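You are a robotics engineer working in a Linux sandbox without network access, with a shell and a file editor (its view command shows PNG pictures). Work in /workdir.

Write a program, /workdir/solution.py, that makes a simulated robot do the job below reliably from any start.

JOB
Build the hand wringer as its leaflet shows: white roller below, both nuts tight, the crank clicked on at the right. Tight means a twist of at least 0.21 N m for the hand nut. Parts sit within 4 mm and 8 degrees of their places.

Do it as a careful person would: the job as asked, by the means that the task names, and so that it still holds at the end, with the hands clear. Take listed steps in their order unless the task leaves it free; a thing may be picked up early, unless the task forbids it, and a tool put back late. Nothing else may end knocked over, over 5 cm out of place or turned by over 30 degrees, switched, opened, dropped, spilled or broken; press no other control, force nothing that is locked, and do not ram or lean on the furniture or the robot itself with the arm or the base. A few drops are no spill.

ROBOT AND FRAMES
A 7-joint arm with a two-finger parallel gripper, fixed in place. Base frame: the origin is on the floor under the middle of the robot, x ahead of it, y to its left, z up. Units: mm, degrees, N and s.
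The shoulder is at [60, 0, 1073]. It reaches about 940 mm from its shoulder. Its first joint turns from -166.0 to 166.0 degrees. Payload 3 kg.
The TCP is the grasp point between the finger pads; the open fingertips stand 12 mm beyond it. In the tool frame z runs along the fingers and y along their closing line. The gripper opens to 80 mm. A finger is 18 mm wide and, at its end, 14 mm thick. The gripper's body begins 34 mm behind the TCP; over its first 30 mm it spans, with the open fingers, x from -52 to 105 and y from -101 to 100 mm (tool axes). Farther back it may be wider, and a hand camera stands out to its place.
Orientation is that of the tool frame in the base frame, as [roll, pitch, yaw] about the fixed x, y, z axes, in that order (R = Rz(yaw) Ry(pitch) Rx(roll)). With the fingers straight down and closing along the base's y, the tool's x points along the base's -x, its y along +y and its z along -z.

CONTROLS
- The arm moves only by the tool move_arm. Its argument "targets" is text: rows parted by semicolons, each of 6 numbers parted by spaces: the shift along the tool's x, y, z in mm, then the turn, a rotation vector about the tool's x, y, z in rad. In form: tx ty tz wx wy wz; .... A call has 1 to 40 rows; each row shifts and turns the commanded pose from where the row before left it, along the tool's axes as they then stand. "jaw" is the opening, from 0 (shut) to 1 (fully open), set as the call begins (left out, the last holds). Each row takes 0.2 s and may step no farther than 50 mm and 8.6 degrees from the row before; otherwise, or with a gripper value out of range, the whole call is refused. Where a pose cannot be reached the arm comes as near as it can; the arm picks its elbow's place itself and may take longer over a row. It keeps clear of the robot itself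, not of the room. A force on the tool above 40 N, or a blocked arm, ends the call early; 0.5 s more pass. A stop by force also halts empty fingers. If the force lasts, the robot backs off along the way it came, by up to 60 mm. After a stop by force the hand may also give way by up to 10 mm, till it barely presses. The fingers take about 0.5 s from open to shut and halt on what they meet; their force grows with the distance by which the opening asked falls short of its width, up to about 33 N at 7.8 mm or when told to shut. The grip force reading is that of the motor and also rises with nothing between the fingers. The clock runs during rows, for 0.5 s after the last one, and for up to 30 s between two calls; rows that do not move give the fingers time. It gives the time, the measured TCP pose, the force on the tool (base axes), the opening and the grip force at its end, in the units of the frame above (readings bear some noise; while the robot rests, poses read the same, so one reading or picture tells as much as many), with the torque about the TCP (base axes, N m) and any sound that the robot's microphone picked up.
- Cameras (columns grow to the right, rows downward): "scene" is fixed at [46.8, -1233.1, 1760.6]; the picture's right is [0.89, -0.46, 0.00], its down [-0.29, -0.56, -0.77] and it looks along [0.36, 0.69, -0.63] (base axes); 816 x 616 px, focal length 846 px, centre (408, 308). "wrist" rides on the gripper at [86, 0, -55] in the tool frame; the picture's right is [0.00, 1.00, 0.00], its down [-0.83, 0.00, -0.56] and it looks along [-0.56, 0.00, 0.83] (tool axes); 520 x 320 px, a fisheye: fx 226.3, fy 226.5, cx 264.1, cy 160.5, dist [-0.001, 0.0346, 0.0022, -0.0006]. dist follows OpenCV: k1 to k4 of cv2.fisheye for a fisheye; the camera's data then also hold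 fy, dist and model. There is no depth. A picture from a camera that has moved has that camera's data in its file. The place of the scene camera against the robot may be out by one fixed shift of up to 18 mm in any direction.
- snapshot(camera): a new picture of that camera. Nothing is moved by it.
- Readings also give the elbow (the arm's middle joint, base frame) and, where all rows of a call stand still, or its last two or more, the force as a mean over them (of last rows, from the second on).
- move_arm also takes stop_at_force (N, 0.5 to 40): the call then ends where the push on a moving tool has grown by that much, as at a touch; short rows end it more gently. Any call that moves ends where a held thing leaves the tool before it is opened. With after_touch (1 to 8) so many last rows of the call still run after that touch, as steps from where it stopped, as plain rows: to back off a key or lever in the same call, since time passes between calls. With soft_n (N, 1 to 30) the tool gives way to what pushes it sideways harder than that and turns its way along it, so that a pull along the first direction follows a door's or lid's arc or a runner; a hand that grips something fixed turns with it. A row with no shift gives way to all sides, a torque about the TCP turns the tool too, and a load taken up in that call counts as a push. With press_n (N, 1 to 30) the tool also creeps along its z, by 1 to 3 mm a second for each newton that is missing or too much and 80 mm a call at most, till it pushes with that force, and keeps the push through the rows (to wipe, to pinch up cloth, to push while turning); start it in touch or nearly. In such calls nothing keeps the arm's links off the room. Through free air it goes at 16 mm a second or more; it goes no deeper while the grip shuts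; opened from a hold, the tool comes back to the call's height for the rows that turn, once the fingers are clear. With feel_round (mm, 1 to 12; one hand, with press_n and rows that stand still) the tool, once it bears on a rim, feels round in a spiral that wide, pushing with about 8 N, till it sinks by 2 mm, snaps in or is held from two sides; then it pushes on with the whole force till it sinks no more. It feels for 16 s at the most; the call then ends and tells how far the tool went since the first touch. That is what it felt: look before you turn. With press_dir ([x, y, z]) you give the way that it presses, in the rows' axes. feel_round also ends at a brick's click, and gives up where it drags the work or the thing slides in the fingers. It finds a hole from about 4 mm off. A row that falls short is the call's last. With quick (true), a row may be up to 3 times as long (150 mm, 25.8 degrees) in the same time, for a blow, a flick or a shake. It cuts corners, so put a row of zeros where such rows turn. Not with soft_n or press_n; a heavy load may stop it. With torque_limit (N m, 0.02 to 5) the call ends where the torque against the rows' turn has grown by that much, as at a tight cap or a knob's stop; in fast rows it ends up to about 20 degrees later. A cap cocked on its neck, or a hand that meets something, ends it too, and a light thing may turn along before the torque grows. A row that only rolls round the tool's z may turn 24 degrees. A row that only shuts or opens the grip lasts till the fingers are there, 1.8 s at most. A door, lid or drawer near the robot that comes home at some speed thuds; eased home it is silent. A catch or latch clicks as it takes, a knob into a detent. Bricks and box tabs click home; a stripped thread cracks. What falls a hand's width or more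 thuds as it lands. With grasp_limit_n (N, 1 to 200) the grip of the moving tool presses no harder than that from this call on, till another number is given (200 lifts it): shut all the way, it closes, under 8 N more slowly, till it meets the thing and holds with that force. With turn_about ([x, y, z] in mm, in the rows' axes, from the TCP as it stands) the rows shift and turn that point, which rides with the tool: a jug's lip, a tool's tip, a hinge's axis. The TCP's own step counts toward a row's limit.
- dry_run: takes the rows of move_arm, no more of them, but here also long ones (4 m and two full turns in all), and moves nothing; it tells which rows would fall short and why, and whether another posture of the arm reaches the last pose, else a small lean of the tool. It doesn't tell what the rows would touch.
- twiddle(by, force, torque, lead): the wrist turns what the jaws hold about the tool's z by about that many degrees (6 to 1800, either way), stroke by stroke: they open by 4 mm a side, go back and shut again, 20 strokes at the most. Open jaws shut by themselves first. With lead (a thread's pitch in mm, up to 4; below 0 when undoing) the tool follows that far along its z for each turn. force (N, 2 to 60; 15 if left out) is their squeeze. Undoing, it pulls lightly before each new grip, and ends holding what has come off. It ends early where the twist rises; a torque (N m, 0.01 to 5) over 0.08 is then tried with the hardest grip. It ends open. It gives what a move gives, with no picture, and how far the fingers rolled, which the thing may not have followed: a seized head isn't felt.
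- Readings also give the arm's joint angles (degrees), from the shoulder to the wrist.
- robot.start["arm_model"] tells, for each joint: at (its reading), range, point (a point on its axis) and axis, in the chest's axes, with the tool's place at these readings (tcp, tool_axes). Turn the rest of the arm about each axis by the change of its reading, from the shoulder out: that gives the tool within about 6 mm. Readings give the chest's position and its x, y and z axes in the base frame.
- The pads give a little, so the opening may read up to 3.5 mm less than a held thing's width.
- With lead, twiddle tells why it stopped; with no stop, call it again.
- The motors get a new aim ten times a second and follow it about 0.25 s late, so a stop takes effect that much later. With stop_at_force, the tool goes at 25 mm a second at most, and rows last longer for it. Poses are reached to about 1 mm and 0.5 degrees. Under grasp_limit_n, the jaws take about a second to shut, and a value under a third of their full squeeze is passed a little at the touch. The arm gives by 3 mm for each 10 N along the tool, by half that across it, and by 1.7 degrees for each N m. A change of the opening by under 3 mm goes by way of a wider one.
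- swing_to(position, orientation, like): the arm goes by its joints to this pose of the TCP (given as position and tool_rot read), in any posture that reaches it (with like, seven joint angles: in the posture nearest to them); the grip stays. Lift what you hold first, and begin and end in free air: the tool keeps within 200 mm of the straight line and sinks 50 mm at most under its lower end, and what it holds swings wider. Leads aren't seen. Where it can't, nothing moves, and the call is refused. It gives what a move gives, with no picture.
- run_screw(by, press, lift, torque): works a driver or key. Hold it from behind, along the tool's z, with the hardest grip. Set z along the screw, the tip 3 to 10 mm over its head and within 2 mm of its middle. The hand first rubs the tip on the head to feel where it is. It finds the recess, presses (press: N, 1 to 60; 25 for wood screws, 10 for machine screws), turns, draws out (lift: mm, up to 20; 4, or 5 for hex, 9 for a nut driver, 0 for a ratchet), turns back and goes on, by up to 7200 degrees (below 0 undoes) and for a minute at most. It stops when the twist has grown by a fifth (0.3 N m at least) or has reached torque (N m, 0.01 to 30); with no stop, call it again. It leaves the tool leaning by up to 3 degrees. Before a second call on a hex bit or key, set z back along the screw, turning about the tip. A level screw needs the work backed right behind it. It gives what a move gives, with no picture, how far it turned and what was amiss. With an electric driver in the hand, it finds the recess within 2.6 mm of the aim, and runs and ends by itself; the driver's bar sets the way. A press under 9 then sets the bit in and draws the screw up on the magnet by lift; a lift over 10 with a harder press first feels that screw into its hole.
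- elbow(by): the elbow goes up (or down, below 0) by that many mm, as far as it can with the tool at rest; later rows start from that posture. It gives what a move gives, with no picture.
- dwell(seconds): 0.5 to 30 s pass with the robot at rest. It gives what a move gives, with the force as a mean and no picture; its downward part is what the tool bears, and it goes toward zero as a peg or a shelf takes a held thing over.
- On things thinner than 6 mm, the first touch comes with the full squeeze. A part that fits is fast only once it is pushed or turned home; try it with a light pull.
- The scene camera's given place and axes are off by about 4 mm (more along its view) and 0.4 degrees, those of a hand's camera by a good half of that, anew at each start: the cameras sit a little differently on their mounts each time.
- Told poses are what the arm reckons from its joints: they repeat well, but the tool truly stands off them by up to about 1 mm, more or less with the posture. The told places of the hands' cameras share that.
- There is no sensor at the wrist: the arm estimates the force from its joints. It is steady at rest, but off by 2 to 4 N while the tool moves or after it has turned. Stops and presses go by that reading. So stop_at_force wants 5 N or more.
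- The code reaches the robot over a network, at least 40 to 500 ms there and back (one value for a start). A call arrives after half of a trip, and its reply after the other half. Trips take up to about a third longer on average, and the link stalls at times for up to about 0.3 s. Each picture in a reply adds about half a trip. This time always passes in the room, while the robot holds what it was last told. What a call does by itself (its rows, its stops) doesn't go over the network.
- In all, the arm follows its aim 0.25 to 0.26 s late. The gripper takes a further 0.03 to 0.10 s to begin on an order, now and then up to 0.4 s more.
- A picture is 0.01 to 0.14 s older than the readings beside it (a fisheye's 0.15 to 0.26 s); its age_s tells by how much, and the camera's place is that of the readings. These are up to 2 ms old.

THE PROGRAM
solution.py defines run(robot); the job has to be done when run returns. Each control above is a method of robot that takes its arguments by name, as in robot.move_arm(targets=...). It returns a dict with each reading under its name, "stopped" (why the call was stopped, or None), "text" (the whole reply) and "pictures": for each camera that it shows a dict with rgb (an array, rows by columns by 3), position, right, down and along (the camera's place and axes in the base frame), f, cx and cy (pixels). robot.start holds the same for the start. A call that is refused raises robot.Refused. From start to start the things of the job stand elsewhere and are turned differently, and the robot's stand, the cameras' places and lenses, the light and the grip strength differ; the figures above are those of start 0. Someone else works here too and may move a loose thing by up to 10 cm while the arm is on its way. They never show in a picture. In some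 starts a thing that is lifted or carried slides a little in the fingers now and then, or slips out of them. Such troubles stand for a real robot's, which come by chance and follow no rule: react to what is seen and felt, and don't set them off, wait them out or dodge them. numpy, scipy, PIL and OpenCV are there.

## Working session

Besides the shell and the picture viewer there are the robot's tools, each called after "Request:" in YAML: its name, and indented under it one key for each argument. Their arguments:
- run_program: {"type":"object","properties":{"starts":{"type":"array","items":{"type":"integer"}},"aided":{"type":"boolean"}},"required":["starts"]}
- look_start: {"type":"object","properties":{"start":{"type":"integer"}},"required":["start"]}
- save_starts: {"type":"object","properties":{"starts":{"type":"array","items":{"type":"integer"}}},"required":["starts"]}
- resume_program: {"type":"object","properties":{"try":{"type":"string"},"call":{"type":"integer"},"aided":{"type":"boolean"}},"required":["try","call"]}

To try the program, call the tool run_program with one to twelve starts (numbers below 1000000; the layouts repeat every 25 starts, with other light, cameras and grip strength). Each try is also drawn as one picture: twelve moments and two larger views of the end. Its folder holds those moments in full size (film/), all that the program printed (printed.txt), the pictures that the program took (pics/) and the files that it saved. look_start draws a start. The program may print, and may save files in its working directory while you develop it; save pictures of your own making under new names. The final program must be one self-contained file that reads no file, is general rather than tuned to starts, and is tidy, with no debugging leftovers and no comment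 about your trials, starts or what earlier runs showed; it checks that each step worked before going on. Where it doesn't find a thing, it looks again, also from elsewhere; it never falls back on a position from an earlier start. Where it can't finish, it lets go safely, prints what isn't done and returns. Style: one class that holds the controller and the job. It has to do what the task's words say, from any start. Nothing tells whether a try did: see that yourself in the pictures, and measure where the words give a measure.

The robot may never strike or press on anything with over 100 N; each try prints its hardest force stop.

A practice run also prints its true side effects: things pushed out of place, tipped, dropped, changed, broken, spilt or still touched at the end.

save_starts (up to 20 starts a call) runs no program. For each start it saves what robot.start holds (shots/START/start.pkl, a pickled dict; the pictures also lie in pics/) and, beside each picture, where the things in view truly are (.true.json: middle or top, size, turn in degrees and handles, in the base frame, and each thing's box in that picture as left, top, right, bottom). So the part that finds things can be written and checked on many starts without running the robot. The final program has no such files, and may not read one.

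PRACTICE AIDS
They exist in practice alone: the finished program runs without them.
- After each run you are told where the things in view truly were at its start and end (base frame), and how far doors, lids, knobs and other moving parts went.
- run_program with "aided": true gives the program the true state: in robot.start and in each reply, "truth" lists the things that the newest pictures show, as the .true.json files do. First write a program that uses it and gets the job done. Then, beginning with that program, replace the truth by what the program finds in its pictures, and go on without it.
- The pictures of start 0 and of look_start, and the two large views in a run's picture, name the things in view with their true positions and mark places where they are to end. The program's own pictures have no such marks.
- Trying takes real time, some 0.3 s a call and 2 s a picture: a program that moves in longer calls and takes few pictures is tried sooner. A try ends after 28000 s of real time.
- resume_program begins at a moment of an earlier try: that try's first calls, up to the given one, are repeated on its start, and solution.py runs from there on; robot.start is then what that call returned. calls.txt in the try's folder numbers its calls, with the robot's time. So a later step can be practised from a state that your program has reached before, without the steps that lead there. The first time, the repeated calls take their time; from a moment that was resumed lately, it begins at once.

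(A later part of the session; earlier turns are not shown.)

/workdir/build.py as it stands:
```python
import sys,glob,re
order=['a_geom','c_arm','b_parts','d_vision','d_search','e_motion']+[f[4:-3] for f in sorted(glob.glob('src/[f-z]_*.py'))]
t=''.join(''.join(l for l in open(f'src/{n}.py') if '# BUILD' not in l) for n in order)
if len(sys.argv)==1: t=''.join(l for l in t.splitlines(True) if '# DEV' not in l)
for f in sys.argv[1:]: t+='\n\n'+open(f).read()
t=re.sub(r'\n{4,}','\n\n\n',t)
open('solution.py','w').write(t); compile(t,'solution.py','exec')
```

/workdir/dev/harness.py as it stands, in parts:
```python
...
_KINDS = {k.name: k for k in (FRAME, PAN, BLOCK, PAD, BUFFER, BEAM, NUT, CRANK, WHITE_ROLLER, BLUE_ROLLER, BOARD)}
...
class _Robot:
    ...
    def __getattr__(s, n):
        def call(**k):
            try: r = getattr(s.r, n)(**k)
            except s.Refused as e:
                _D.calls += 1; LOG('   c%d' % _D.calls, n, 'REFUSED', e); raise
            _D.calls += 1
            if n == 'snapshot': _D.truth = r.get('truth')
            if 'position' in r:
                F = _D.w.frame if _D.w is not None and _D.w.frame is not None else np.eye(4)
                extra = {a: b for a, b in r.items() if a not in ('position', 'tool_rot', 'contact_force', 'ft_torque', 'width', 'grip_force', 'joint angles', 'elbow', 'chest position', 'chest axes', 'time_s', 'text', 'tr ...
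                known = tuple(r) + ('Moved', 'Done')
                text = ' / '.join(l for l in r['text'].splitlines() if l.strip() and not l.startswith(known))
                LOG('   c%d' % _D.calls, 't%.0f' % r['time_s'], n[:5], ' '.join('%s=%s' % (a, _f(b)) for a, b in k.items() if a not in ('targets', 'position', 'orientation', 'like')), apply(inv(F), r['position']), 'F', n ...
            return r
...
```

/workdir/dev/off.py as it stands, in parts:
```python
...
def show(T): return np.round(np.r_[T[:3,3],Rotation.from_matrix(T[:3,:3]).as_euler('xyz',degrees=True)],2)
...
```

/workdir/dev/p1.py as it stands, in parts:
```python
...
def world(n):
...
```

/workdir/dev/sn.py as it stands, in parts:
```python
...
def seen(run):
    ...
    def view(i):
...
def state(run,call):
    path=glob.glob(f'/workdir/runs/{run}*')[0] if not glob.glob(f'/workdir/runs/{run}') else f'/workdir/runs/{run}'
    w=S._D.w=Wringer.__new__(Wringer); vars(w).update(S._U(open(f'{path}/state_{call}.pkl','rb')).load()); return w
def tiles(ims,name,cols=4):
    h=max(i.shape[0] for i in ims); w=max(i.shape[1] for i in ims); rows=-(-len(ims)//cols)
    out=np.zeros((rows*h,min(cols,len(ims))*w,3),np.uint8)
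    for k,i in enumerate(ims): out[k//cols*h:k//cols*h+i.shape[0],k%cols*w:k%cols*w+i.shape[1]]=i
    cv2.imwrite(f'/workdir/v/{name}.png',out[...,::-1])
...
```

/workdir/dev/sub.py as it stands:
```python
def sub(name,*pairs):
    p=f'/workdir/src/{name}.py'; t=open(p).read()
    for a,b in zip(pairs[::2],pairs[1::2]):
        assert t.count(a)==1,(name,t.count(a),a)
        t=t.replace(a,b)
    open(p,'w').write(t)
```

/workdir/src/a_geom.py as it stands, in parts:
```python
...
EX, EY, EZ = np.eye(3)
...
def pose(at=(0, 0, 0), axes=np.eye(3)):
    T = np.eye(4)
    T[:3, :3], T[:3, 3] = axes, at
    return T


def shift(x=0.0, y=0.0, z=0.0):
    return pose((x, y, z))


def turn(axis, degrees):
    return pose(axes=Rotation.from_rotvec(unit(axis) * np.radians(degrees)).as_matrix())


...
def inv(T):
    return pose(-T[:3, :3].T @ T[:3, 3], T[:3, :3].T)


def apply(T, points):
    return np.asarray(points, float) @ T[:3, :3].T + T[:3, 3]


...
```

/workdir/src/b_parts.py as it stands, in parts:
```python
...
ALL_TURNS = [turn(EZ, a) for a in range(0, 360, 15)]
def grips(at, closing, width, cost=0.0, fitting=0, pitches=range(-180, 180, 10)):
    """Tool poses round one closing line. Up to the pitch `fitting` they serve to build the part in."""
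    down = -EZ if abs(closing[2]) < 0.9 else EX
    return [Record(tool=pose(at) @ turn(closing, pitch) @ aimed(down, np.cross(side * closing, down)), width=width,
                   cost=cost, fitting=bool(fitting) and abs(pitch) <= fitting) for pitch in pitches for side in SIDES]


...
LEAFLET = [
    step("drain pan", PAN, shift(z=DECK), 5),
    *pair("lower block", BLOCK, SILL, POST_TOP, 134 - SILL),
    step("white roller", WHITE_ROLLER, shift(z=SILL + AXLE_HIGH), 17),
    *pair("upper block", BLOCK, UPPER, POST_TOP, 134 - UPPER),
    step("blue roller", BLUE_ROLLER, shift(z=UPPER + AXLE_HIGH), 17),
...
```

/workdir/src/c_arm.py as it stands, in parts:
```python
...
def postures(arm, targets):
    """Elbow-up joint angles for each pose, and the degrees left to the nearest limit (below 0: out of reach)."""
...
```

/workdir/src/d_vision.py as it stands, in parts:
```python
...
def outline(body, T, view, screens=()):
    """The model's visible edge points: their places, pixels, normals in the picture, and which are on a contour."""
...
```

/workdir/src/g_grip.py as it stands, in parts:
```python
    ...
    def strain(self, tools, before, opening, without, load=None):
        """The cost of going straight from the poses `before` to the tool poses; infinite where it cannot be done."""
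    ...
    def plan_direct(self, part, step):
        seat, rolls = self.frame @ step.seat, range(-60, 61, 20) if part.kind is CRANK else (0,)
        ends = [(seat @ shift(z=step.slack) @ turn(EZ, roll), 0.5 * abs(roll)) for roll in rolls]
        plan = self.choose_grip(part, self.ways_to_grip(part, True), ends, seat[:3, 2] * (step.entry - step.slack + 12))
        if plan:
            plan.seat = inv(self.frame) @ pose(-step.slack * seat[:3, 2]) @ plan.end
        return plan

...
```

View /workdir/v/a.png

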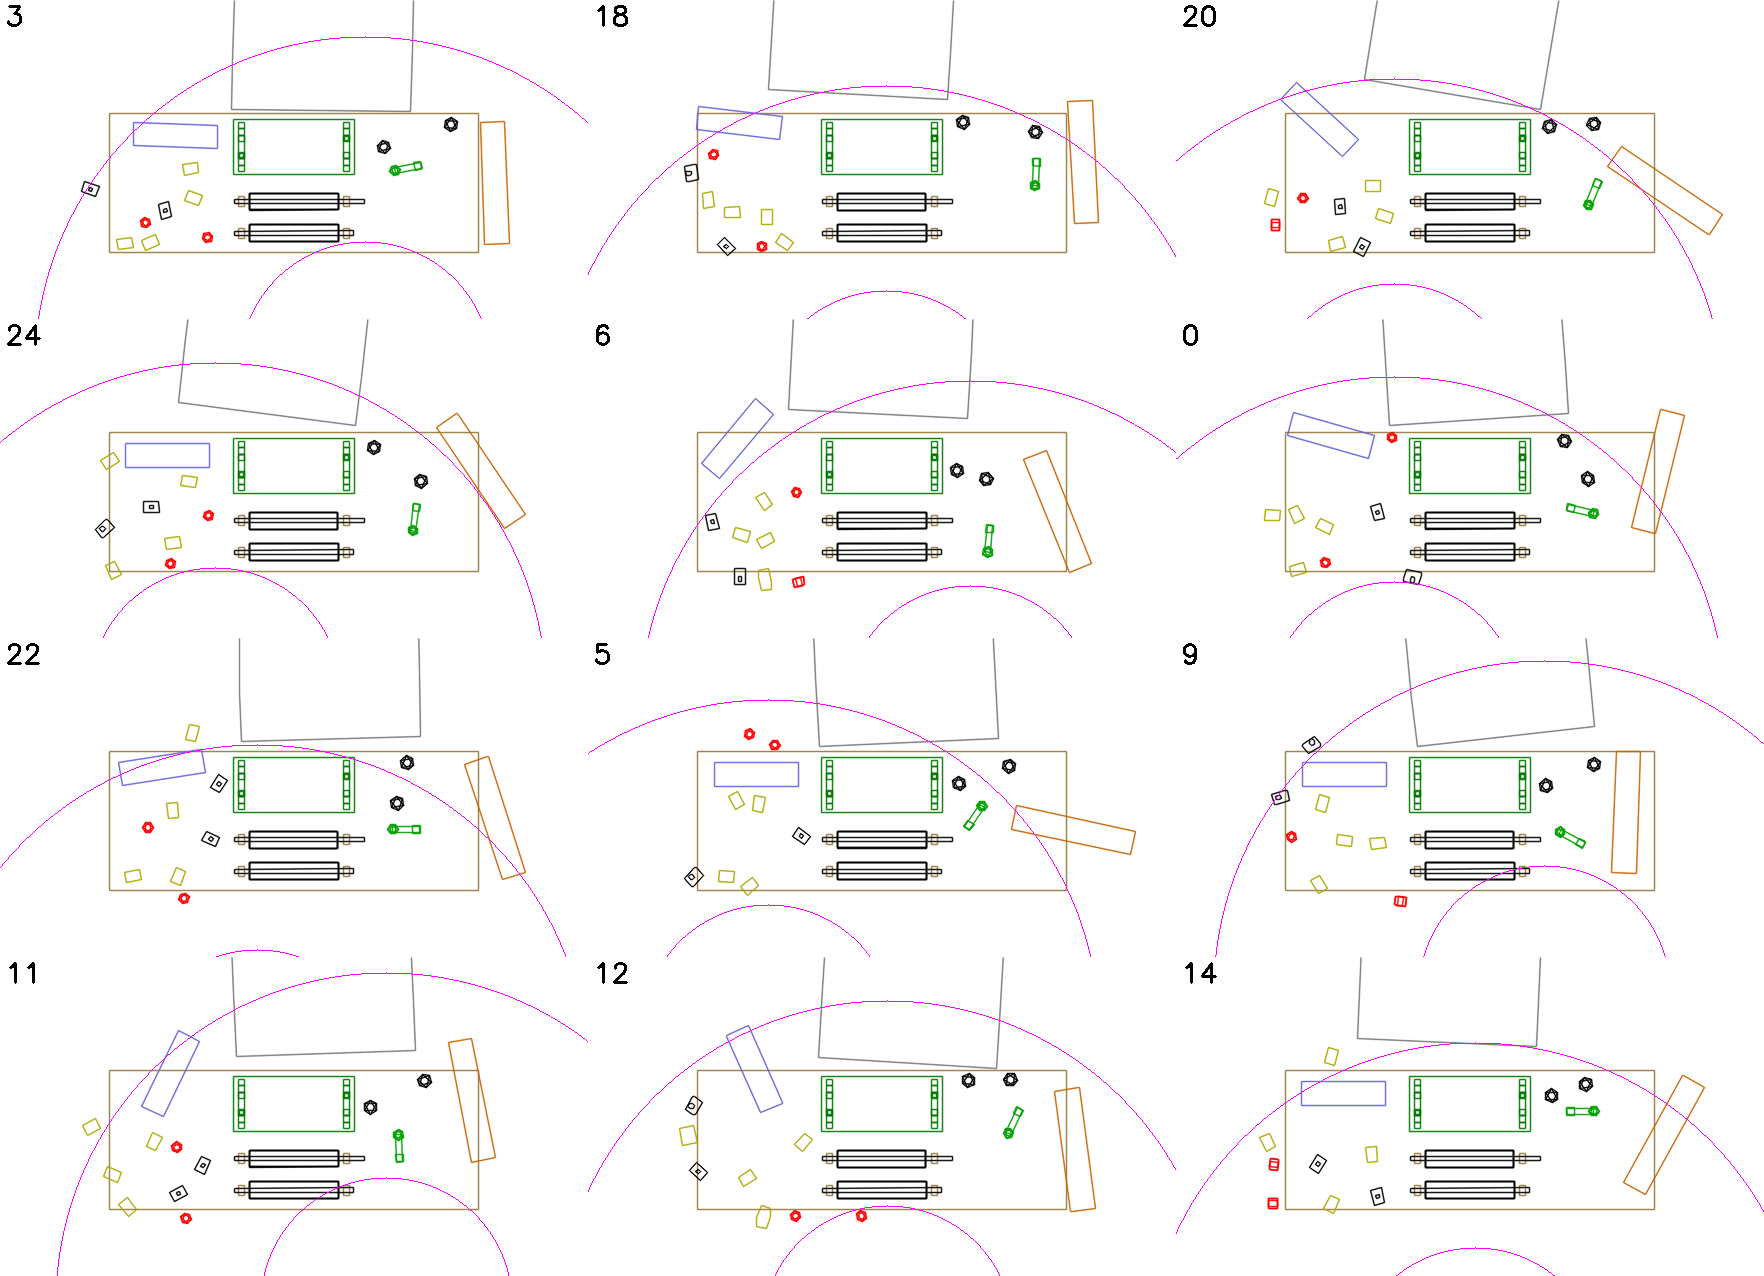

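```bash
cd /workdir/dev && cat > t4.py <<'EOF'
from sn import *
def full(v,items,s=1.6):
    im=cv2.resize(v.rgb,None,fx=s,fy=s,interpolation=cv2.INTER_CUBIC)
    for body,T in items:
        for x,y in ((outline(body,T,v).pixels+.5)*s).astype(int): im[y:y+1,x:x+1]=(255,0,255)
    return im
if __name__=='__main__':
    D=seen(sys.argv[1]); ims=[]
    for a in sys.argv[2:]:
        if a[0]=='p': ims.append(full(D.view(int(a[1:])),[])); continue
        what,kind,T,idx=D.seen[int(a)]; ims.append(full(D.view(idx[-1]),[(S._KINDS[kind].body,T)]))
    tiles(ims,'a',2)
EOF
python t4.py 012 1 2 4 5
```

```text
(no output)
```

View /workdir/v/a.png

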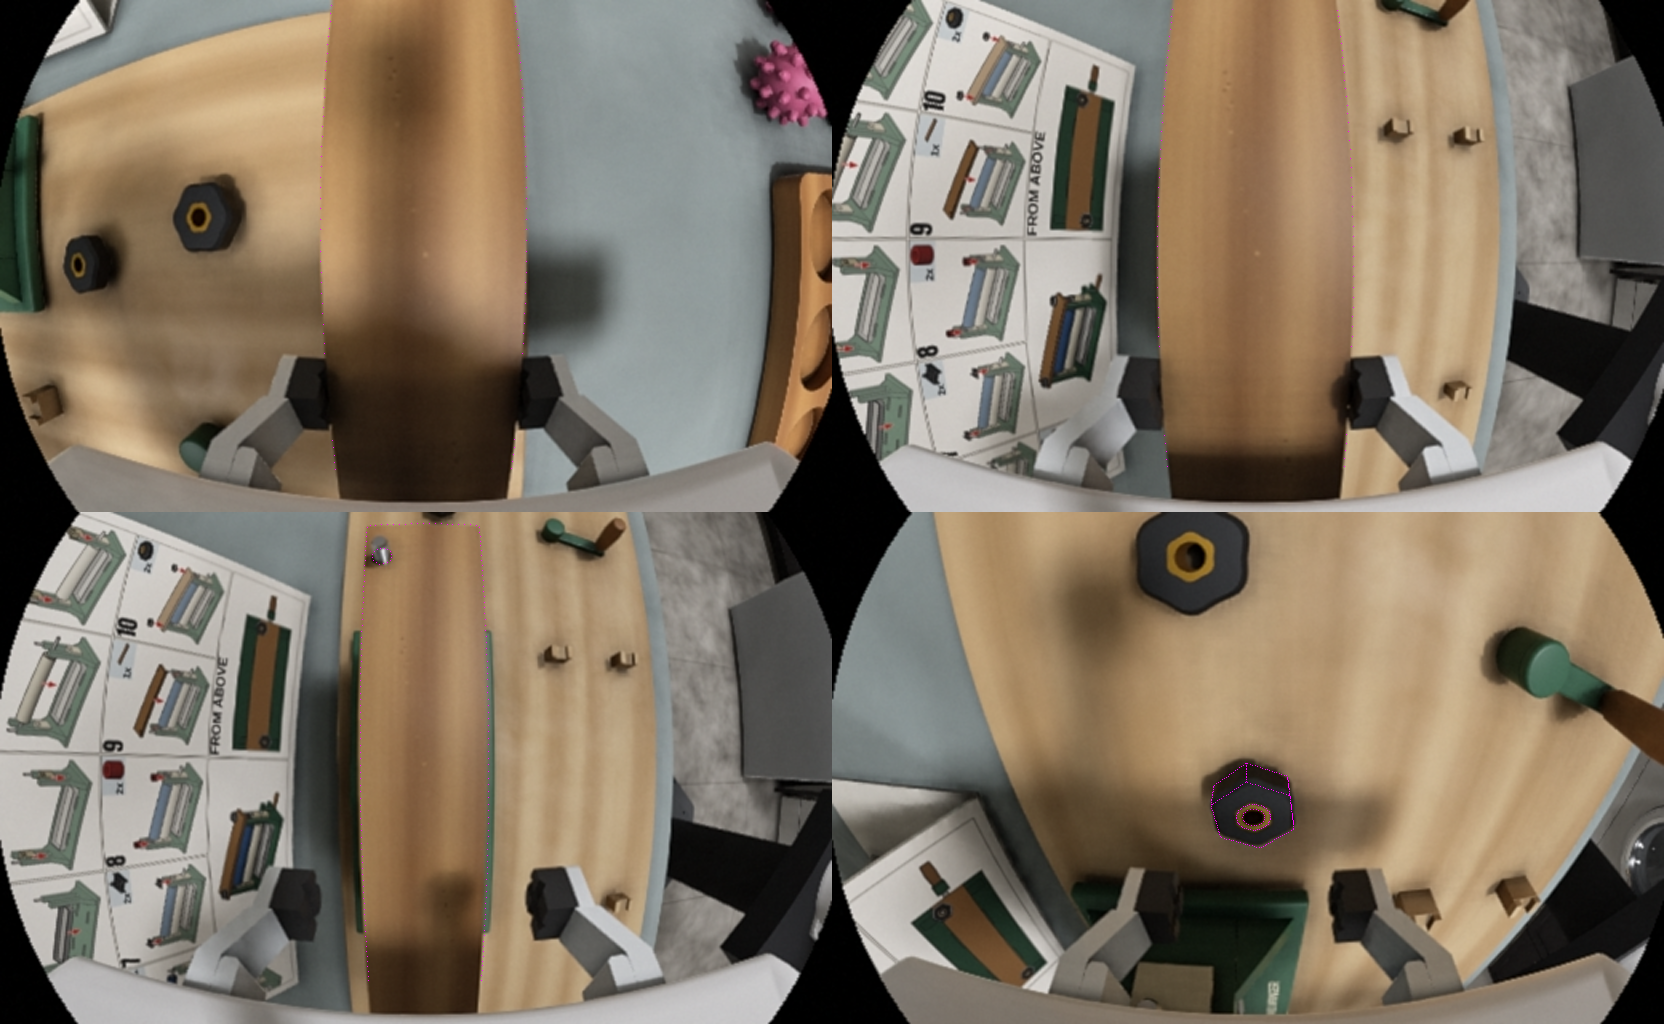

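```bash
cd /workdir && cat > /tmp/e.py <<'EOF'
import sys; sys.path.insert(0,'/workdir/dev')
from sub import sub
sub('g_grip','''cost=grip.cost + extra + 12 * (play < 10)) for skew, extra in skews for play in (18, 8)]''','''cost=grip.cost + extra + 12 * (play < 10)) for skew, extra in skews[:1] for play in (18, 8)]''')
EOF
python /tmp/e.py; python build.py dev/harness.py; echo /workdir/runs/012_start17/state_305.pkl > resume.txt; tail -3 runs/012_start17/calls.txt; grep -c REFUSED runs/012_start17/log.txt
```

```text
316 552.2 s move_arm
317 553.5 s move_arm
318 554.8 s move_arm
2
```

```bash
cd /workdir && sed -i "s/_D.calls += 1; LOG('   c%d' % _D.calls, n, 'REFUSED'/LOG('   c%d' % _D.calls, n, 'REFUSED'/" dev/harness.py && cp runs/012_start17/state_305.pkl runs/012_start17/state_303.pkl && echo /workdir/runs/012_start17/state_303.pkl > resume.txt && python build.py dev/harness.py; grep -E '^30[1-4] ' runs/012_start17/calls.txt
```

```text
301 527.3 s move_arm
302 528.6 s move_arm
303 529.1 s snapshot
304 530.5 s move_arm
```

Request:
resume_program:
  try: "012_start17"
  call: 303
  aided: true

```text
start 17: the program ran to its end; ended at 556 s after 15 calls; force stops 0; side effects: none; picture: runs/013_start17/film.png
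truly, at the start (base frame, mm): drain pan middle [380.0, 584.0, 752.0], turned -139.0 degrees; bearing block middle [308.0, 415.0, 762.0], turned 86.0 degrees; bearing block middle [206.0, 531.0, 750.0], turned 161.0 degrees; bearing block middle [547.0, 658.0, 750.0], turned -180.0 degrees; bearing block middle [423.0, 399.0, 762.0], turned -114.0 degrees; pressure pad middle [395.0, 334.0, 755.0], turned 154.0 degrees; buffer middle [351.0, 368.0, 752.0], turned 32.0 degrees; pressure pad middle [276.0, 493.0, 755.0], turned 9.0 degrees; buffer middle [333.0, 326.0, 740.0], turned 99.0 degrees; drive roller middle [599.0, 255.0, 765.0], turned 45.0 degrees; top roller middle [537.0, 211.0, 765.0], turned 45.0 degrees; top beam middle [918.0, 37.0, 749.0], turned -139.0 degrees; hand nut middle [801.0, 185.0, 750.0], turned 110.0 degrees; hand nut middle [876.0, 132.0, 750.0], turned 42.0 degrees; crank middle [751.0, 52.0, 771.0], turned -148.0 degrees
truly, at the end (base frame, mm): drain pan middle [682.0, 357.0, 766.0], turned -45.0 degrees; bearing block middle [593.0, 445.0, 848.0], turned -45.0 degrees; bearing block middle [770.0, 268.0, 848.0], turned 135.0 degrees; bearing block middle [770.0, 268.0, 807.0], turned 135.0 degrees; bearing block middle [593.0, 445.0, 807.0], turned 135.0 degrees; pressure pad middle [594.0, 445.0, 881.0], turned -45.0 degrees; drive roller middle [692.0, 347.0, 820.0], turned 45.0 degrees; top roller middle [681.0, 357.0, 861.0], turned 45.0 degrees; top beam middle [683.0, 356.0, 908.0], turned 135.0 degrees; hand nut middle [801.0, 185.0, 750.0], turned 110.0 degrees; hand nut middle [876.0, 132.0, 750.0], turned 42.0 degrees; crank middle [751.0, 52.0, 771.0], turned -148.0 degrees; wringer frame middle [682.0, 356.0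, 835.0], turned -45.0 degrees; wringer board middle [622.0, 296.0, 747.0], turned -45.0 degrees; wringer leaflet middle [833.0, 522.0, 863.0], turned -48.0 degrees; dryer ball middle [1162.0, -56.0, 756.0], turned -131.0 degrees
CRASH ~^^^^^^
  File "solution.py", line 1357, in fetch
    self.pick_up(part, plan)
    ~~~~~~~~~~~~^^^^^^^^^^^^
  File "solution.py", line 1319, in pick_up
    raise Trouble(f"the fingers did not close square on the {part.kind.name}")
<run_path>.Trouble: the fingers did not close square on the hand nut
```

```bash
cd /workdir && sed -e "s/; the commanded pose[^']*//" runs/013*/log.txt | grep -v 'swing\|^    [a-z ~^(]\|^  File' | cut -c1-520
```

```text
== MARK left hand nut call 303 cpu 0
   c304 t532 move_ jaw=1.00 [-27.1 0.74 233.0] F [0.14 1.27 -0.50] w 79.60 {'mean force': [1.02, 1.05, -0.44]} 
   c309 t540 move_ jaw=0.59 [227.9 -43.6 89.5] F [-1.06 2.90 2.80] w 46.70 {'mean force': [1.64, 2.87, 2.85]} 
   c313 t548 move_  [205.7 -37.3 59.9] F [0.21 1.63 0.40] w 46.70  
 #0 kept hand nut [206.1 -37.3 -0.26 -0.01 0.00 9.19] score 0.39 pics [0, 1]
plan 26.63 grip [0.00 0.00 14.0 180.0 0.00 0.00] skew [0.00 0.00 0.00 0.00 0.00 0.00] open 47 direct True change 0.62 0.39
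   c315 t552 move_ stop_at_force=10 [206.4 -36.9 14.4] F [1.34 -0.35 0.80] w 46.70  
   c316 t553 move_ jaw=0.00 [206.3 -37.0 14.0] F [1.91 -0.92 0.70] w 31.90 {'mean force': [0.75, -1.89, 0.83]} 
   c317 t555 move_ jaw=0.59 [206.3 -37.0 14.0] F [1.77 -1.06 0.70] w 46.90 {'mean force': [0.65, -1.89, 0.78]} 
   c318 t556 move_  [206.1 -37.2 58.3] F [0.57 -1.56 -0.10] w 46.90  
Traceback (most recent call last):
<run_path>.Trouble: the fingers did not close square on the hand nut
```

```bash
cd /workdir && cat > /tmp/e.py <<'EOF'
import sys; sys.path.insert(0,'/workdir/dev')
from sub import sub
sub('b_parts','''    holds = [grip for T in sixths[:3] for z in (14, 8) for grip in grips((0, 0, z), T[:3, 1], 29, fitting=z > 10)]''',
'''    holds = [grip for T in ALL_TURNS[:12] for z in (14, 8) for grip in grips((0, 0, z), T[:3, 1], 32, fitting=z > 10)]''')
EOF
python /tmp/e.py; python build.py dev/harness.py
```

```text
(no output)
```

Request:
resume_program:
  try: "012_start17"
  call: 303
  aided: true

```text
start 17: the program ran to its end; ended at 1131 s after 172 calls; force stops 0; side effects: none; picture: runs/014_start17/film.png
truly, at the start (base frame, mm): drain pan middle [380.0, 584.0, 752.0], turned -139.0 degrees; bearing block middle [308.0, 415.0, 762.0], turned 86.0 degrees; bearing block middle [206.0, 531.0, 750.0], turned 161.0 degrees; bearing block middle [547.0, 658.0, 750.0], turned -180.0 degrees; bearing block middle [423.0, 399.0, 762.0], turned -114.0 degrees; pressure pad middle [395.0, 334.0, 755.0], turned 154.0 degrees; buffer middle [351.0, 368.0, 752.0], turned 32.0 degrees; pressure pad middle [276.0, 493.0, 755.0], turned 9.0 degrees; buffer middle [333.0, 326.0, 740.0], turned 99.0 degrees; drive roller middle [599.0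, 255.0, 765.0], turned 45.0 degrees; top roller middle [537.0, 211.0, 765.0], turned 45.0 degrees; top beam middle [918.0, 37.0, 749.0], turned -139.0 degrees; hand nut middle [801.0, 185.0, 750.0], turned 110.0 degrees; hand nut middle [876.0, 132.0, 750.0], turned 42.0 degrees; crank middle [751.0, 52.0, 771.0], turned -148.0 degrees
truly, at the end (base frame, mm): drain pan middle [682.0, 357.0, 766.0], turned -45.0 degrees; bearing block middle [593.0, 445.0, 848.0], turned -45.0 degrees; bearing block middle [770.0, 268.0, 848.0], turned 135.0 degrees; bearing block middle [770.0, 268.0, 807.0], turned 135.0 degrees; bearing block middle [593.0, 445.0, 807.0], turned 135.0 degrees; pressure pad middle [594.0, 445.0, 881.0], turned -45.0 degrees; drive roller middle [692.0, 348.0, 820.0], turned 45.0 degrees; top roller middle [681.0, 357.0, 861.0], turned 45.0 degrees; top beam middle [683.0, 356.0, 908.0], turned 135.0 degrees; hand nut middle [579.0, 430.0, 923.0], turned 76.0 degrees; hand nut middle [785.0, 283.0, 923.0], turned 76.0 degrees; crank middle [559.0, 209.0, 771.0], turned 105.0 degrees; wringer board middle [622.0, 296.0, 747.0], turned -45.0 degrees; wringer frame middle [682.0, 356.0, 835.0], turned -45.0 degrees; wringer leaflet middle [833.0, 522.0, 863.0], turned -48.0 degrees
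CRASH 
                                                                                                 ~~~~~~~~~~^^^^^^
  File "solution.py", line 1361, in fetch
    raise Trouble(f"the {step.kind.name} does not come to lie the right way")
<run_path>.Trouble: the crank does not come to lie the right way
```

```bash
cd /workdir && cat > lh <<'EOF'
#!/bin/bash
sed -e "s/; the commanded pose[^'\"]*//; s/'s line, as far along as the tool got//; s/{'mean force': \[[^]]*\]}//; s/the force on the tool changed by as much as was asked/touch/" /workdir/runs/$1*/log.txt | grep -v '^    [a-z ~^(]\|^  File' | grep -vE 'swing .* w [0-9.]+ *$' | grep -E "${2:-.}" | cut -c1-${3:-420}
EOF
chmod +x lh; ./lh 014
```

```text
== MARK left hand nut call 303 cpu 0
   c304 t532 move_ jaw=1.00 [-27.2 0.88 233.1] F [0.21 1.34 -0.30] w 79.60  
   c309 t540 move_ jaw=0.62 [227.9 -43.7 89.5] F [-0.64 3.04 2.20] w 49.80  
   c313 t548 move_  [205.8 -37.9 59.1] F [-0.64 1.77 1.10] w 49.80  
 #0 kept hand nut [206.0 -37.5 -0.08 -0.01 0.01 9.80] score 0.39 pics [0, 1]
plan 6.26 grip [0.00 0.00 14.0 180.0 0.00 -15.0] skew [0.00 0.00 0.00 0.00 0.00 0.00] open 50 direct True change 0.31 0.23
   c315 t552 move_ stop_at_force=10 [205.8 -37.5 14.2] F [2.05 -0.64 0.70] w 49.80  
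   c316 t553 move_ jaw=0.00 [205.7 -37.6 13.9] F [2.33 -0.92 0.50] w 31.50  
   c317 t555 move_  [205.8 -37.9 58.4] F [0.57 -0.85 -0.30] w 31.50  
 #1 held hand nut [206.9 -38.1 45.4 -0.55 -1.12 9.59] score 0.32 pics [2]
   slide [0.39 -0.01 0.08 -0.00 1.26 -0.00]
   c319 t557 move_  [205.5 -37.7 148.3] F [0.64 -0.92 -1.20] w 31.50  
   c323 t563 move_  [-125.6 -20.9 212.6] F [0.78 -0.49 -1.10] w 31.50  
 #2 held hand nut [-124.4 -21.3 199.8 -0.22 -0.67 -0.18] score 0.44 pics [3]
   slide [0.17 -0.01 -0.03 -0.00 0.63 0.00]
 #3 frame frame [-0.02 -0.01 0.01 -0.00 0.00 -0.04] score 0.84 pics [3]
   c325 t565 move_  [-126.1 -20.4 204.8] F [1.98 -0.71 -0.60] w 31.50  
== MARK lined call 325 cpu 2
   c326 t568 move_ stop_at_force=6 [-125.2 -20.2 194.1] F [-1.20 0.92 0.90] w 31.40 {'stopped': "stopped in row 8: touch", 'stopped in row 8': "the force on the tool changed by as much as was asked; the commanded pose now lies on the row's line, as far along as the tool got"} 
offset [0.64 0.08 8.11]
   c327 t585 move_ press_n=8 feel_round=2 [-125.3 -20.1 193.8] F [-1.98 -7.36 9.40] w 31.40 {'mean force': [-1.47, -0.46, 7.88], 'the tool went since the first touch': [0.0, 0.1, -0.2]} 
offset [0.56 0.14 7.81]
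  truth top beam [0.79 1.05 165.2] 0 [901.0, 915.0]
  truth hand nut [-125.1 -20.2 188.1] 0 [922.0, 939.0]
   c329 t652 twidd by=1080 lead=1.25 torque=0.30 [-125.4 -19.9 189.6] F [-1.20 1.06 5.30] w 48.60 {'mean force': [-0.29, 1.9, 5.13], 'fingers rolled': 1080.0, 'strokes': 7} 
  truth top beam [0.79 1.05 165.2] 0 [901.0, 915.0]
  truth hand nut [-125.1 -20.2 184.1] 0 [918.0, 935.0]
   c331 t718 twidd by=1080 lead=1.25 torque=0.30 [-124.9 -20.1 186.2] F [-1.20 1.48 5.90] w 48.60 {'mean force': [0.03, 1.83, 5.83], 'fingers rolled': 920.0, 'strokes': 6} 
  truth top beam [0.79 1.05 165.2] 0 [901.0, 915.0]
  truth hand nut [-125.1 -20.2 181.1] 0 [915.0, 932.0]
   c333 t762 twidd by=1080 lead=1.25 torque=0.30 [-124.6 -20.4 185.8] F [-1.77 0.07 1.20] w 48.80 {'stopped': 'the twist at the wrist rose to the torque asked for', 'mean force': [-1.01, 0.97, 1.02], 'fingers rolled': 164.0, 'strokes': 5} 
  truth top beam [0.79 1.05 165.2] 0 [901.0, 915.0]
  truth hand nut [-125.1 -20.2 180.1] 0 [915.0, 932.0]
   c335 t763 move_  [-124.8 -20.8 235.7] F [-2.76 1.06 0.90] w 48.80  
== MARK right hand nut call 335 cpu 2
   c336 t765 move_ jaw=1.00 [-124.9 -20.8 235.9] F [-2.97 0.99 1.60] w 79.80  
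   c340 t771 move_ jaw=0.62 [264.1 -21.5 85.9] F [-1.20 -0.50 -0.10] w 49.80  
 #4 kept hand nut [295.8 -21.3 -0.04 -0.02 0.01 -1.08] score 0.42 pics [8, 9]
plan 16.81 grip [-0.00 -0.00 14.9 180.0 10.00 -120.0] skew [0.00 0.00 0.00 0.00 0.00 0.00] open 50 direct False change 0.41 0.08
   c345 t781 move_ stop_at_force=10 [296.0 -21.3 14.9] F [0.64 -0.50 1.00] w 49.80  
   c346 t782 move_ jaw=0.00 [295.8 -21.3 14.6] F [0.07 -0.92 0.90] w 32.10  
   c347 t784 move_  [295.2 -22.4 59.1] F [0.71 -0.57 -0.60] w 32.10  
 #5 held hand nut [295.4 -22.6 44.9 -0.85 0.60 -1.35] score 0.33 pics [10]
   slide [-0.06 -0.00 0.27 -0.01 0.80 0.01]
 #6 held hand nut [41.5 -203.7 41.1 0.58 -0.22 59.9] score 0.36 pics [11]
   slide [-0.15 -0.01 0.11 -0.00 -0.30 0.00]
   c354 t793 move_  [41.8 -203.9 23.7] F [1.41 -0.14 -0.20] w 32.10  
   c355 t795 move_ stop_at_force=7 [41.6 -203.8 15.0] F [-1.48 -0.50 0.50] w 32.10  
   c356 t796 move_ jaw=0.60 [41.7 -203.8 14.8] F [-1.27 -0.00 0.10] w 48.10  
   c357 t797 move_  [45.5 -211.8 58.9] F [-0.71 -0.42 -0.70] w 48.10  
collect hand nut 1 [0.41]
 #7 found hand nut [41.8 -204.0 0.71 -0.01 -0.00 0.55] score 0.41 pics [12]
   c360 t801 move_ jaw=1.00 [27.1 -178.9 87.3] F [-0.28 -0.28 0.30] w 80.00  
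   c363 t805 move_ jaw=0.62 [41.4 -172.2 86.3] F [-0.21 0.78 1.10] w 50.00  
 #8 kept hand nut [42.5 -204.0 0.47 -0.01 0.00 -1.51] score 0.36 pics [13, 14]
plan 0.03 grip [-0.00 0.00 14.0 180.0 0.00 0.00] skew [0.00 0.00 0.00 0.00 0.00 0.00] open 50 direct True change 0.80 2.06
   c366 t812 move_ stop_at_force=10 [43.2 -203.6 14.8] F [0.71 -0.99 -1.60] w 50.00  
   c367 t813 move_ jaw=0.00 [42.6 -203.8 14.5] F [0.64 -1.06 -2.40] w 32.10  
   c368 t815 move_  [42.9 -204.6 59.4] F [-0.07 -0.92 -2.30] w 32.10  
 #9 held hand nut [43.6 -204.4 45.5 0.01 -2.07 -1.52] score 0.39 pics [15]
   slide [0.15 -0.01 0.53 -0.01 2.18 0.00]
   c374 t823 move_  [124.7 20.7 213.5] F [0.21 -1.06 -0.80] w 32.10  
 #10 held hand nut [124.8 20.3 199.5 0.19 -0.20 -0.10] score 0.39 pics [16]
   slide [-0.18 -0.01 0.14 -0.01 0.31 0.00]
 #11 frame frame [-1.00 -0.24 0.02 0.00 0.00 -0.00] score 0.76 pics [16]
   c376 t825 move_  [125.3 20.5 206.1] F [-0.14 -0.99 -0.80] w 32.10  
== MARK lined call 376 cpu 5
   c377 t826 move_ stop_at_force=6 [125.3 20.3 201.8] F [0.07 0.07 -0.10] w 32.10 {'stopped': "stopped in row 6: touch", 'stopped in row 6': "the force on the tool changed by as much as was asked; the commanded pose now lies on the row's line, as far along as the tool got"} 
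offset [0.18 -0.16 15.1]
   c378 t831 move_ press_n=8 feel_round=2 [127.3 20.9 195.2] F [0.78 0.78 -0.90] w 32.10 {'stopped': 'stopped in row 10: it sank and bears again, or is held from two sides', 'mean force': [0.89, -0.04, 5.36], 'the tool went since the first touch': [1.8, -0.9, -6.7], 'stopped in row 10': 'it sank and bears again, or is held from two sides; the commanded pose is now the measured one'} 
offset [2.18 0.43 8.51]
  truth top beam [1.78 1.29 165.1] 0 [901.0, 915.0]
  truth hand nut [-124.1 -20.0 180.1] 0 [915.0, 932.0]
  truth hand nut [125.5 21.8 188.2] 0 [922.0, 939.0]
   c380 t899 twidd by=1080 lead=1.25 torque=0.30 [126.6 21.3 191.5] F [0.42 1.70 4.30] w 50.50 {'mean force': [1.92, 0.67, 3.71], 'fingers rolled': 1080.0, 'strokes': 7} 
  truth top beam [1.78 1.29 165.1] 0 [901.0, 915.0]
  truth hand nut [-124.1 -20.0 180.1] 0 [915.0, 932.0]
  truth hand nut [125.5 21.8 184.2] 0 [918.0, 935.0]
   c382 t966 twidd by=1080 lead=1.25 torque=0.30 [126.9 20.1 190.3] F [1.27 1.27 4.30] w 49.80 {'mean force': [2.89, 0.57, 3.95], 'fingers rolled': 940.0, 'strokes': 6} 
  truth top beam [1.78 1.29 165.1] 0 [901.0, 915.0]
  truth hand nut [-124.1 -20.0 180.1] 0 [915.0, 932.0]
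  truth hand nut [125.5 21.8 181.2] 0 [915.0, 932.0]
   c384 t1001 twidd by=1080 lead=1.25 torque=0.30 [126.9 20.8 189.8] F [0.92 1.48 2.80] w 48.50 {'stopped': 'the twist at the wrist rose to the torque asked for', 'mean force': [1.11, 0.37, 2.87], 'fingers rolled': 136.0, 'strokes': 4} 
  truth top beam [1.78 1.29 165.1] 0 [901.0, 915.0]
  truth hand nut [-124.1 -20.0 180.1] 0 [915.0, 932.0]
  truth hand nut [125.5 21.8 180.2] 0 [915.0, 932.0]
   c386 t1002 move_  [126.1 20.5 239.6] F [1.70 1.13 1.40] w 48.50  
== MARK crank call 386 cpu 6
   c387 t1004 move_ jaw=1.00 [126.5 20.8 240.1] F [1.48 0.92 2.30] w 80.00  
   c391 t1009 move_ jaw=0.50 [292.4 -173.3 119.5] F [1.70 2.54 4.90] w 40.10  
 #12 kept crank [271.1 -139.5 0.42 0.01 -0.01 -102.2] score 0.23 pics [21, 22]
plan 0.16 grip [0.00 0.00 13.1 180.0 0.00 0.00] skew [0.00 0.00 0.00 0.00 0.00 0.00] open 40 direct False change 0.37 0.23
   c395 t1016 move_ stop_at_force=10 [271.2 -139.8 13.7] F [0.07 -0.21 -0.30] w 40.10  
   c396 t1018 move_ jaw=0.00 [271.0 -139.8 13.8] F [0.14 -0.42 -0.40] w 20.70  
   c397 t1019 move_  [271.2 -140.1 58.9] F [-0.92 -0.92 -1.70] w 20.70  
 #13 held crank [271.4 -139.5 46.2 0.12 -0.17 -102.5] score 0.04 pics [23]
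   slide [-0.14 0.02 -0.27 -0.00 0.26 0.04]
 #14 held crank [42.8 -203.6 40.7 0.07 -0.14 150.2] score 0.05 pics [24]
   slide [-0.01 0.00 -0.04 -0.03 -0.01 0.02]
   c403 t1028 move_  [42.5 -202.8 21.9] F [-0.50 1.34 3.10] w 20.70  
   c404 t1029 move_ stop_at_force=7 [42.4 -203.8 13.5] F [-0.49 -1.34 -0.60] w 20.70  
   c405 t1031 move_ jaw=0.46 [42.6 -203.7 12.7] F [0.28 -0.42 0.20] w 36.90  
   c406 t1032 move_  [42.0 -203.4 57.6] F [0.07 -0.78 -1.50] w 36.90  
collect crank 1 [0.34 0.08]
 #15 found crank [42.3 -204.0 0.74 0.03 0.03 150.0] score 0.34 pics [25]
   c409 t1037 move_ jaw=1.00 [67.6 -218.3 87.4] F [0.35 0.07 -0.60] w 79.20  
   c412 t1041 move_ jaw=0.50 [33.2 -166.2 119.4] F [1.34 -2.05 -3.30] w 40.30  
 #16 kept crank [43.0 -204.0 0.56 0.02 -0.04 150.3] score 0.27 pics [26, 27]
plan 0.07 grip [-0.00 -0.00 13.0 180.0 0.00 0.00] skew [0.00 0.00 0.00 0.00 0.00 0.00] open 40 direct False change 0.77 0.26
   c416 t1049 move_ stop_at_force=10 [42.6 -203.7 13.8] F [0.28 0.14 -1.50] w 40.30  
   c417 t1051 move_ jaw=0.00 [42.5 -203.8 13.8] F [-0.64 -0.78 -0.80] w 20.70  
   c418 t1052 move_  [43.2 -204.2 58.8] F [-1.41 -0.99 -2.30] w 20.70  
 #17 held crank [43.5 -203.9 46.0 0.10 -0.43 150.4] score 0.04 pics [28]
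   slide [0.21 0.03 -0.22 0.01 0.43 0.08]
 #18 held crank [42.7 -203.2 40.9 0.12 -0.18 149.9] score 0.04 pics [29]
   slide [0.04 0.01 -0.20 0.00 -0.18 0.04]
   c422 t1056 move_  [42.7 -202.9 21.4] F [-0.07 -0.35 -1.10] w 20.70  
   c423 t1057 move_ stop_at_force=7 [42.6 -203.7 13.4] F [1.06 -0.21 0.80] w 20.70  
   c424 t1058 move_ jaw=0.46 [42.5 -203.3 12.6] F [0.50 -0.21 -0.50] w 36.90  
   c425 t1060 move_  [41.5 -203.6 57.5] F [-0.14 -0.71 -1.00] w 36.90  
collect crank 1 [0.34 0.08]
 #19 found crank [42.4 -204.0 0.61 0.04 0.01 149.2] score 0.34 pics [30]
   c428 t1064 move_ jaw=1.00 [67.6 -218.2 87.3] F [0.71 0.71 0.80] w 80.00  
   c431 t1069 move_ jaw=0.50 [33.2 -165.9 119.2] F [0.64 -0.49 -1.50] w 40.10  
 #20 gone crank [42.4 -203.2 0.64 0.03 0.07 149.6] score 0.16 pics [32]
collect crank 1 [0.21]
 #21 found crank [43.1 -203.7 0.37 -0.00 -0.01 -72.5] score 0.21 pics [32]
   c435 t1075 move_ jaw=1.00 [42.4 -204.1 58.9] F [-0.64 -0.35 -0.90] w 80.00  
 #22 gone crank [42.8 -203.8 0.37 0.01 -0.01 -72.0] score 0.06 pics [33]
collect crank 1 [0.28 0.09]
 #23 found crank [42.6 -203.8 0.49 0.03 0.00 149.4] score 0.28 pics [33]
   c441 t1084 move_ jaw=0.50 [32.8 -165.7 119.5] F [0.85 -1.55 -1.10] w 40.10  
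 #24 kept crank [42.9 -203.9 0.46 0.06 -0.00 149.6] score 0.27 pics [34, 35]
plan 0.31 grip [-0.00 0.00 13.3 180.0 0.00 0.00] skew [0.00 0.00 0.00 0.00 0.00 0.00] open 40 direct False change 0.36 0.14
   c445 t1092 move_ stop_at_force=10 [42.6 -203.8 13.1] F [0.57 0.00 -0.10] w 40.10  
   c446 t1093 move_ jaw=0.00 [42.5 -203.9 13.2] F [0.42 -0.14 0.20] w 20.70  
   c447 t1095 move_  [42.9 -204.1 58.3] F [-1.34 -0.07 -1.50] w 20.70  
 #25 held crank [42.9 -203.7 46.4 0.14 -0.28 149.4] score 0.05 pics [36]
   slide [0.49 0.07 -0.31 0.03 0.32 0.15]
 #26 held crank [43.3 -203.6 40.4 0.16 0.19 149.8] score 0.04 pics [37]
   slide [-0.02 0.02 -0.17 -0.00 -0.41 0.05]
   c451 t1098 move_  [42.7 -203.8 20.9] F [0.14 0.14 -1.20] w 20.70  
   c452 t1100 move_ stop_at_force=7 [42.5 -204.0 13.1] F [-0.85 -2.41 2.30] w 20.70  
   c453 t1101 move_ jaw=0.46 [42.7 -204.2 12.3] F [0.28 -0.85 0.40] w 36.90  
   c454 t1102 move_  [43.0 -203.7 57.3] F [-0.71 -1.84 -1.00] w 36.90  
collect crank 1 [0.25 0.08]
 #27 found crank [42.7 -204.2 -0.05 0.01 -0.03 150.3] score 0.25 pics [38]
   c457 t1106 move_ jaw=1.00 [67.4 -217.9 87.4] F [1.13 -0.42 0.20] w 80.00  
   c460 t1111 move_ jaw=0.50 [33.4 -166.0 118.4] F [-0.07 -0.35 -1.60] w 40.10  
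 #28 kept crank [42.8 -204.1 0.17 0.00 -0.02 149.6] score 0.27 pics [39, 40]
plan 0.83 grip [0.00 0.00 13.8 180.0 0.00 0.00] skew [0.00 0.00 0.00 0.00 0.00 0.00] open 40 direct False change 0.26 0.61
   c464 t1118 move_ stop_at_force=10 [43.0 -204.2 13.9] F [0.42 0.42 2.40] w 40.10  
   c465 t1120 move_ jaw=0.00 [43.0 -204.2 14.0] F [0.92 1.48 2.20] w 20.70  
   c466 t1121 move_  [43.3 -204.7 58.7] F [0.64 -0.07 -0.10] w 20.70  
 #29 held crank [43.2 -204.0 45.3 0.01 -0.12 149.8] score 0.04 pics [41]
   slide [-0.14 0.02 0.02 0.03 0.08 0.05]
 #30 held crank [42.8 -203.3 40.6 0.07 0.03 149.7] score 0.04 pics [42]
   slide [0.04 0.02 -0.14 0.04 -0.17 0.04]
   c470 t1125 move_  [42.6 -203.4 21.8] F [-0.57 -0.99 0.90] w 20.70  
   c471 t1126 move_ stop_at_force=7 [42.5 -204.1 14.1] F [1.20 0.78 -1.30] w 20.70  
   c472 t1128 move_ jaw=0.46 [42.5 -204.1 13.9] F [1.70 0.99 0.10] w 36.90  
   c473 t1129 move_  [42.7 -204.5 58.7] F [1.56 0.99 0.50] w 36.90  
collect crank 1 [0.33 0.09]
 #31 found crank [41.7 -203.6 0.69 0.03 0.02 149.9] score 0.33 pics [43]
Traceback (most recent call last):
<run_path>.Trouble: the crank does not come to lie the right way
```

```bash
cd /workdir/dev && python t4.py 014 13 12 10 p20; cat > t5.py <<'EOF'
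from sn import *
w=state('014',386); p=w.loose[0]
for T in (p.pose, w.frame@shift(42,-204)@turn(EZ,150)):
    p.pose=T; d=w.plan_direct(p,LEAFLET[-1]); print(d and (d.cost,d.strain,show(d.hold),show(d.seat),postures(w.arm,d.end@d.hold)))
EOF
python t5.py
```

```text
None
None
```

View /workdir/v/a.png

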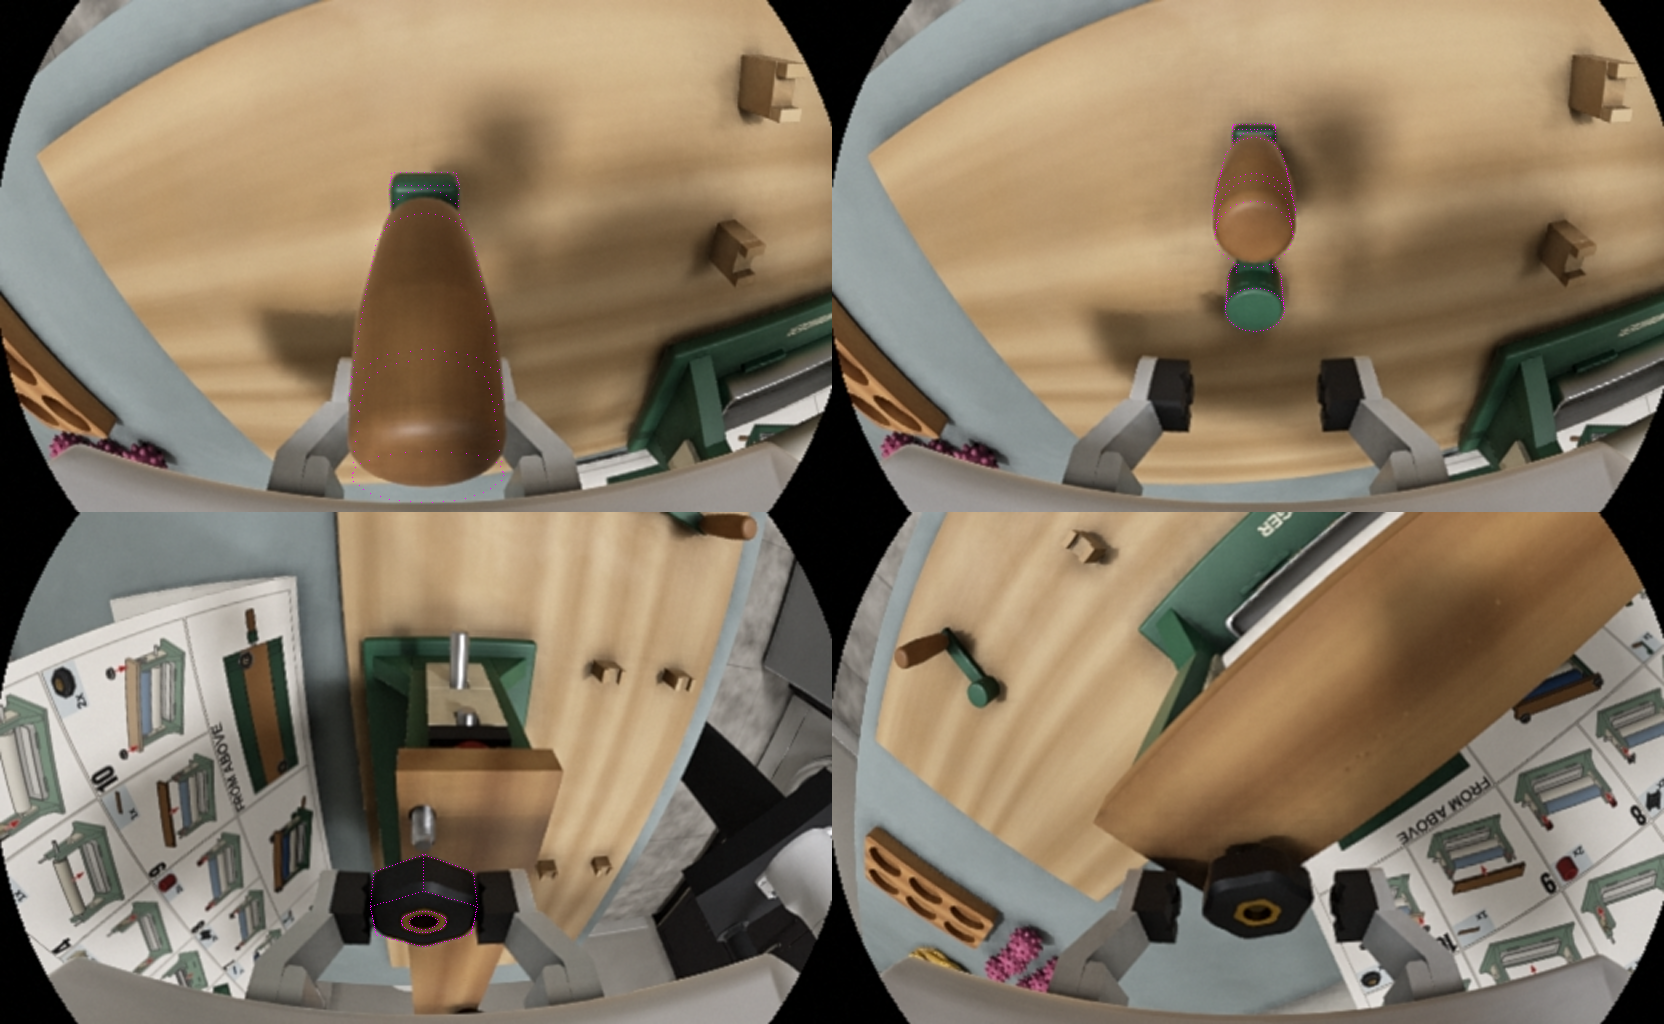

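```bash
cd /workdir/dev && cat > t6.py <<'EOF'
from p1 import *
def one(n):
    w=world(n); w.loose=[]
    for st in LEAFLET[:-1]: w.built[st.name]=Record(kind=st.kind,pose=w.frame@st.seat)
    seat=w.frame@LEAFLET[-1].seat; out=f'{n:2d} sh {apply(inv(w.frame),w.arm.points[1]).round()} '
    for pitch in (20,30,40,50,60,70,80,90):
        g=grips((0,0,17.5),EY,22,pitches=[-pitch]); rolls=np.arange(-120,121,10)
        T=np.array([seat@turn(EZ,r)@x.tool for x in g for r in rolls])
        c=w.strain(T,pose(26*seat[:3,2])@T,30,None); k=c.argmin()
        out+=f'| {pitch}: '+(f'{c[k]:2.0f} r{rolls[k%len(rolls)]:4d}{"ab"[k//len(rolls)]} n{np.isfinite(c).sum():2d}' if np.isfinite(c[k]) else '      -      ')
    return out
if __name__=='__main__':
    import multiprocessing as mp
    cv2.setNumThreads(1); print(show(LEAFLET[-1].seat@grips((0,0,17.5),EY,22,pitches=[-45])[0].tool),(LEAFLET[-1].seat@turn(EZ,30)@grips((0,0,17.5),EY,22,pitches=[-45])[0].tool))
    with mp.Pool(2) as P:
        for o in P.imap(one,range(25)): print(o,flush=True)
EOF
export OMP_NUM_THREADS=1 OPENBLAS_NUM_THREADS=1; time python t6.py
```

```text
Traceback (most recent call last):
  File "/workdir/dev/t6.py", line 14, in <module>
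    cv2.setNumThreads(1); print(show(LEAFLET[-1].seat@grips((0,0,17.5),EY,22,pitches=[-45])[0].tool),(LEAFLET[-1].seat@turn(EZ,30)@grips((0,0,17.5),EY,22,pitches=[-45])[0].tool))
                                ^^^^
NameError: name 'show' is not defined

real	0m1.179s
user	0m1.097s
sys	0m0.072s
```

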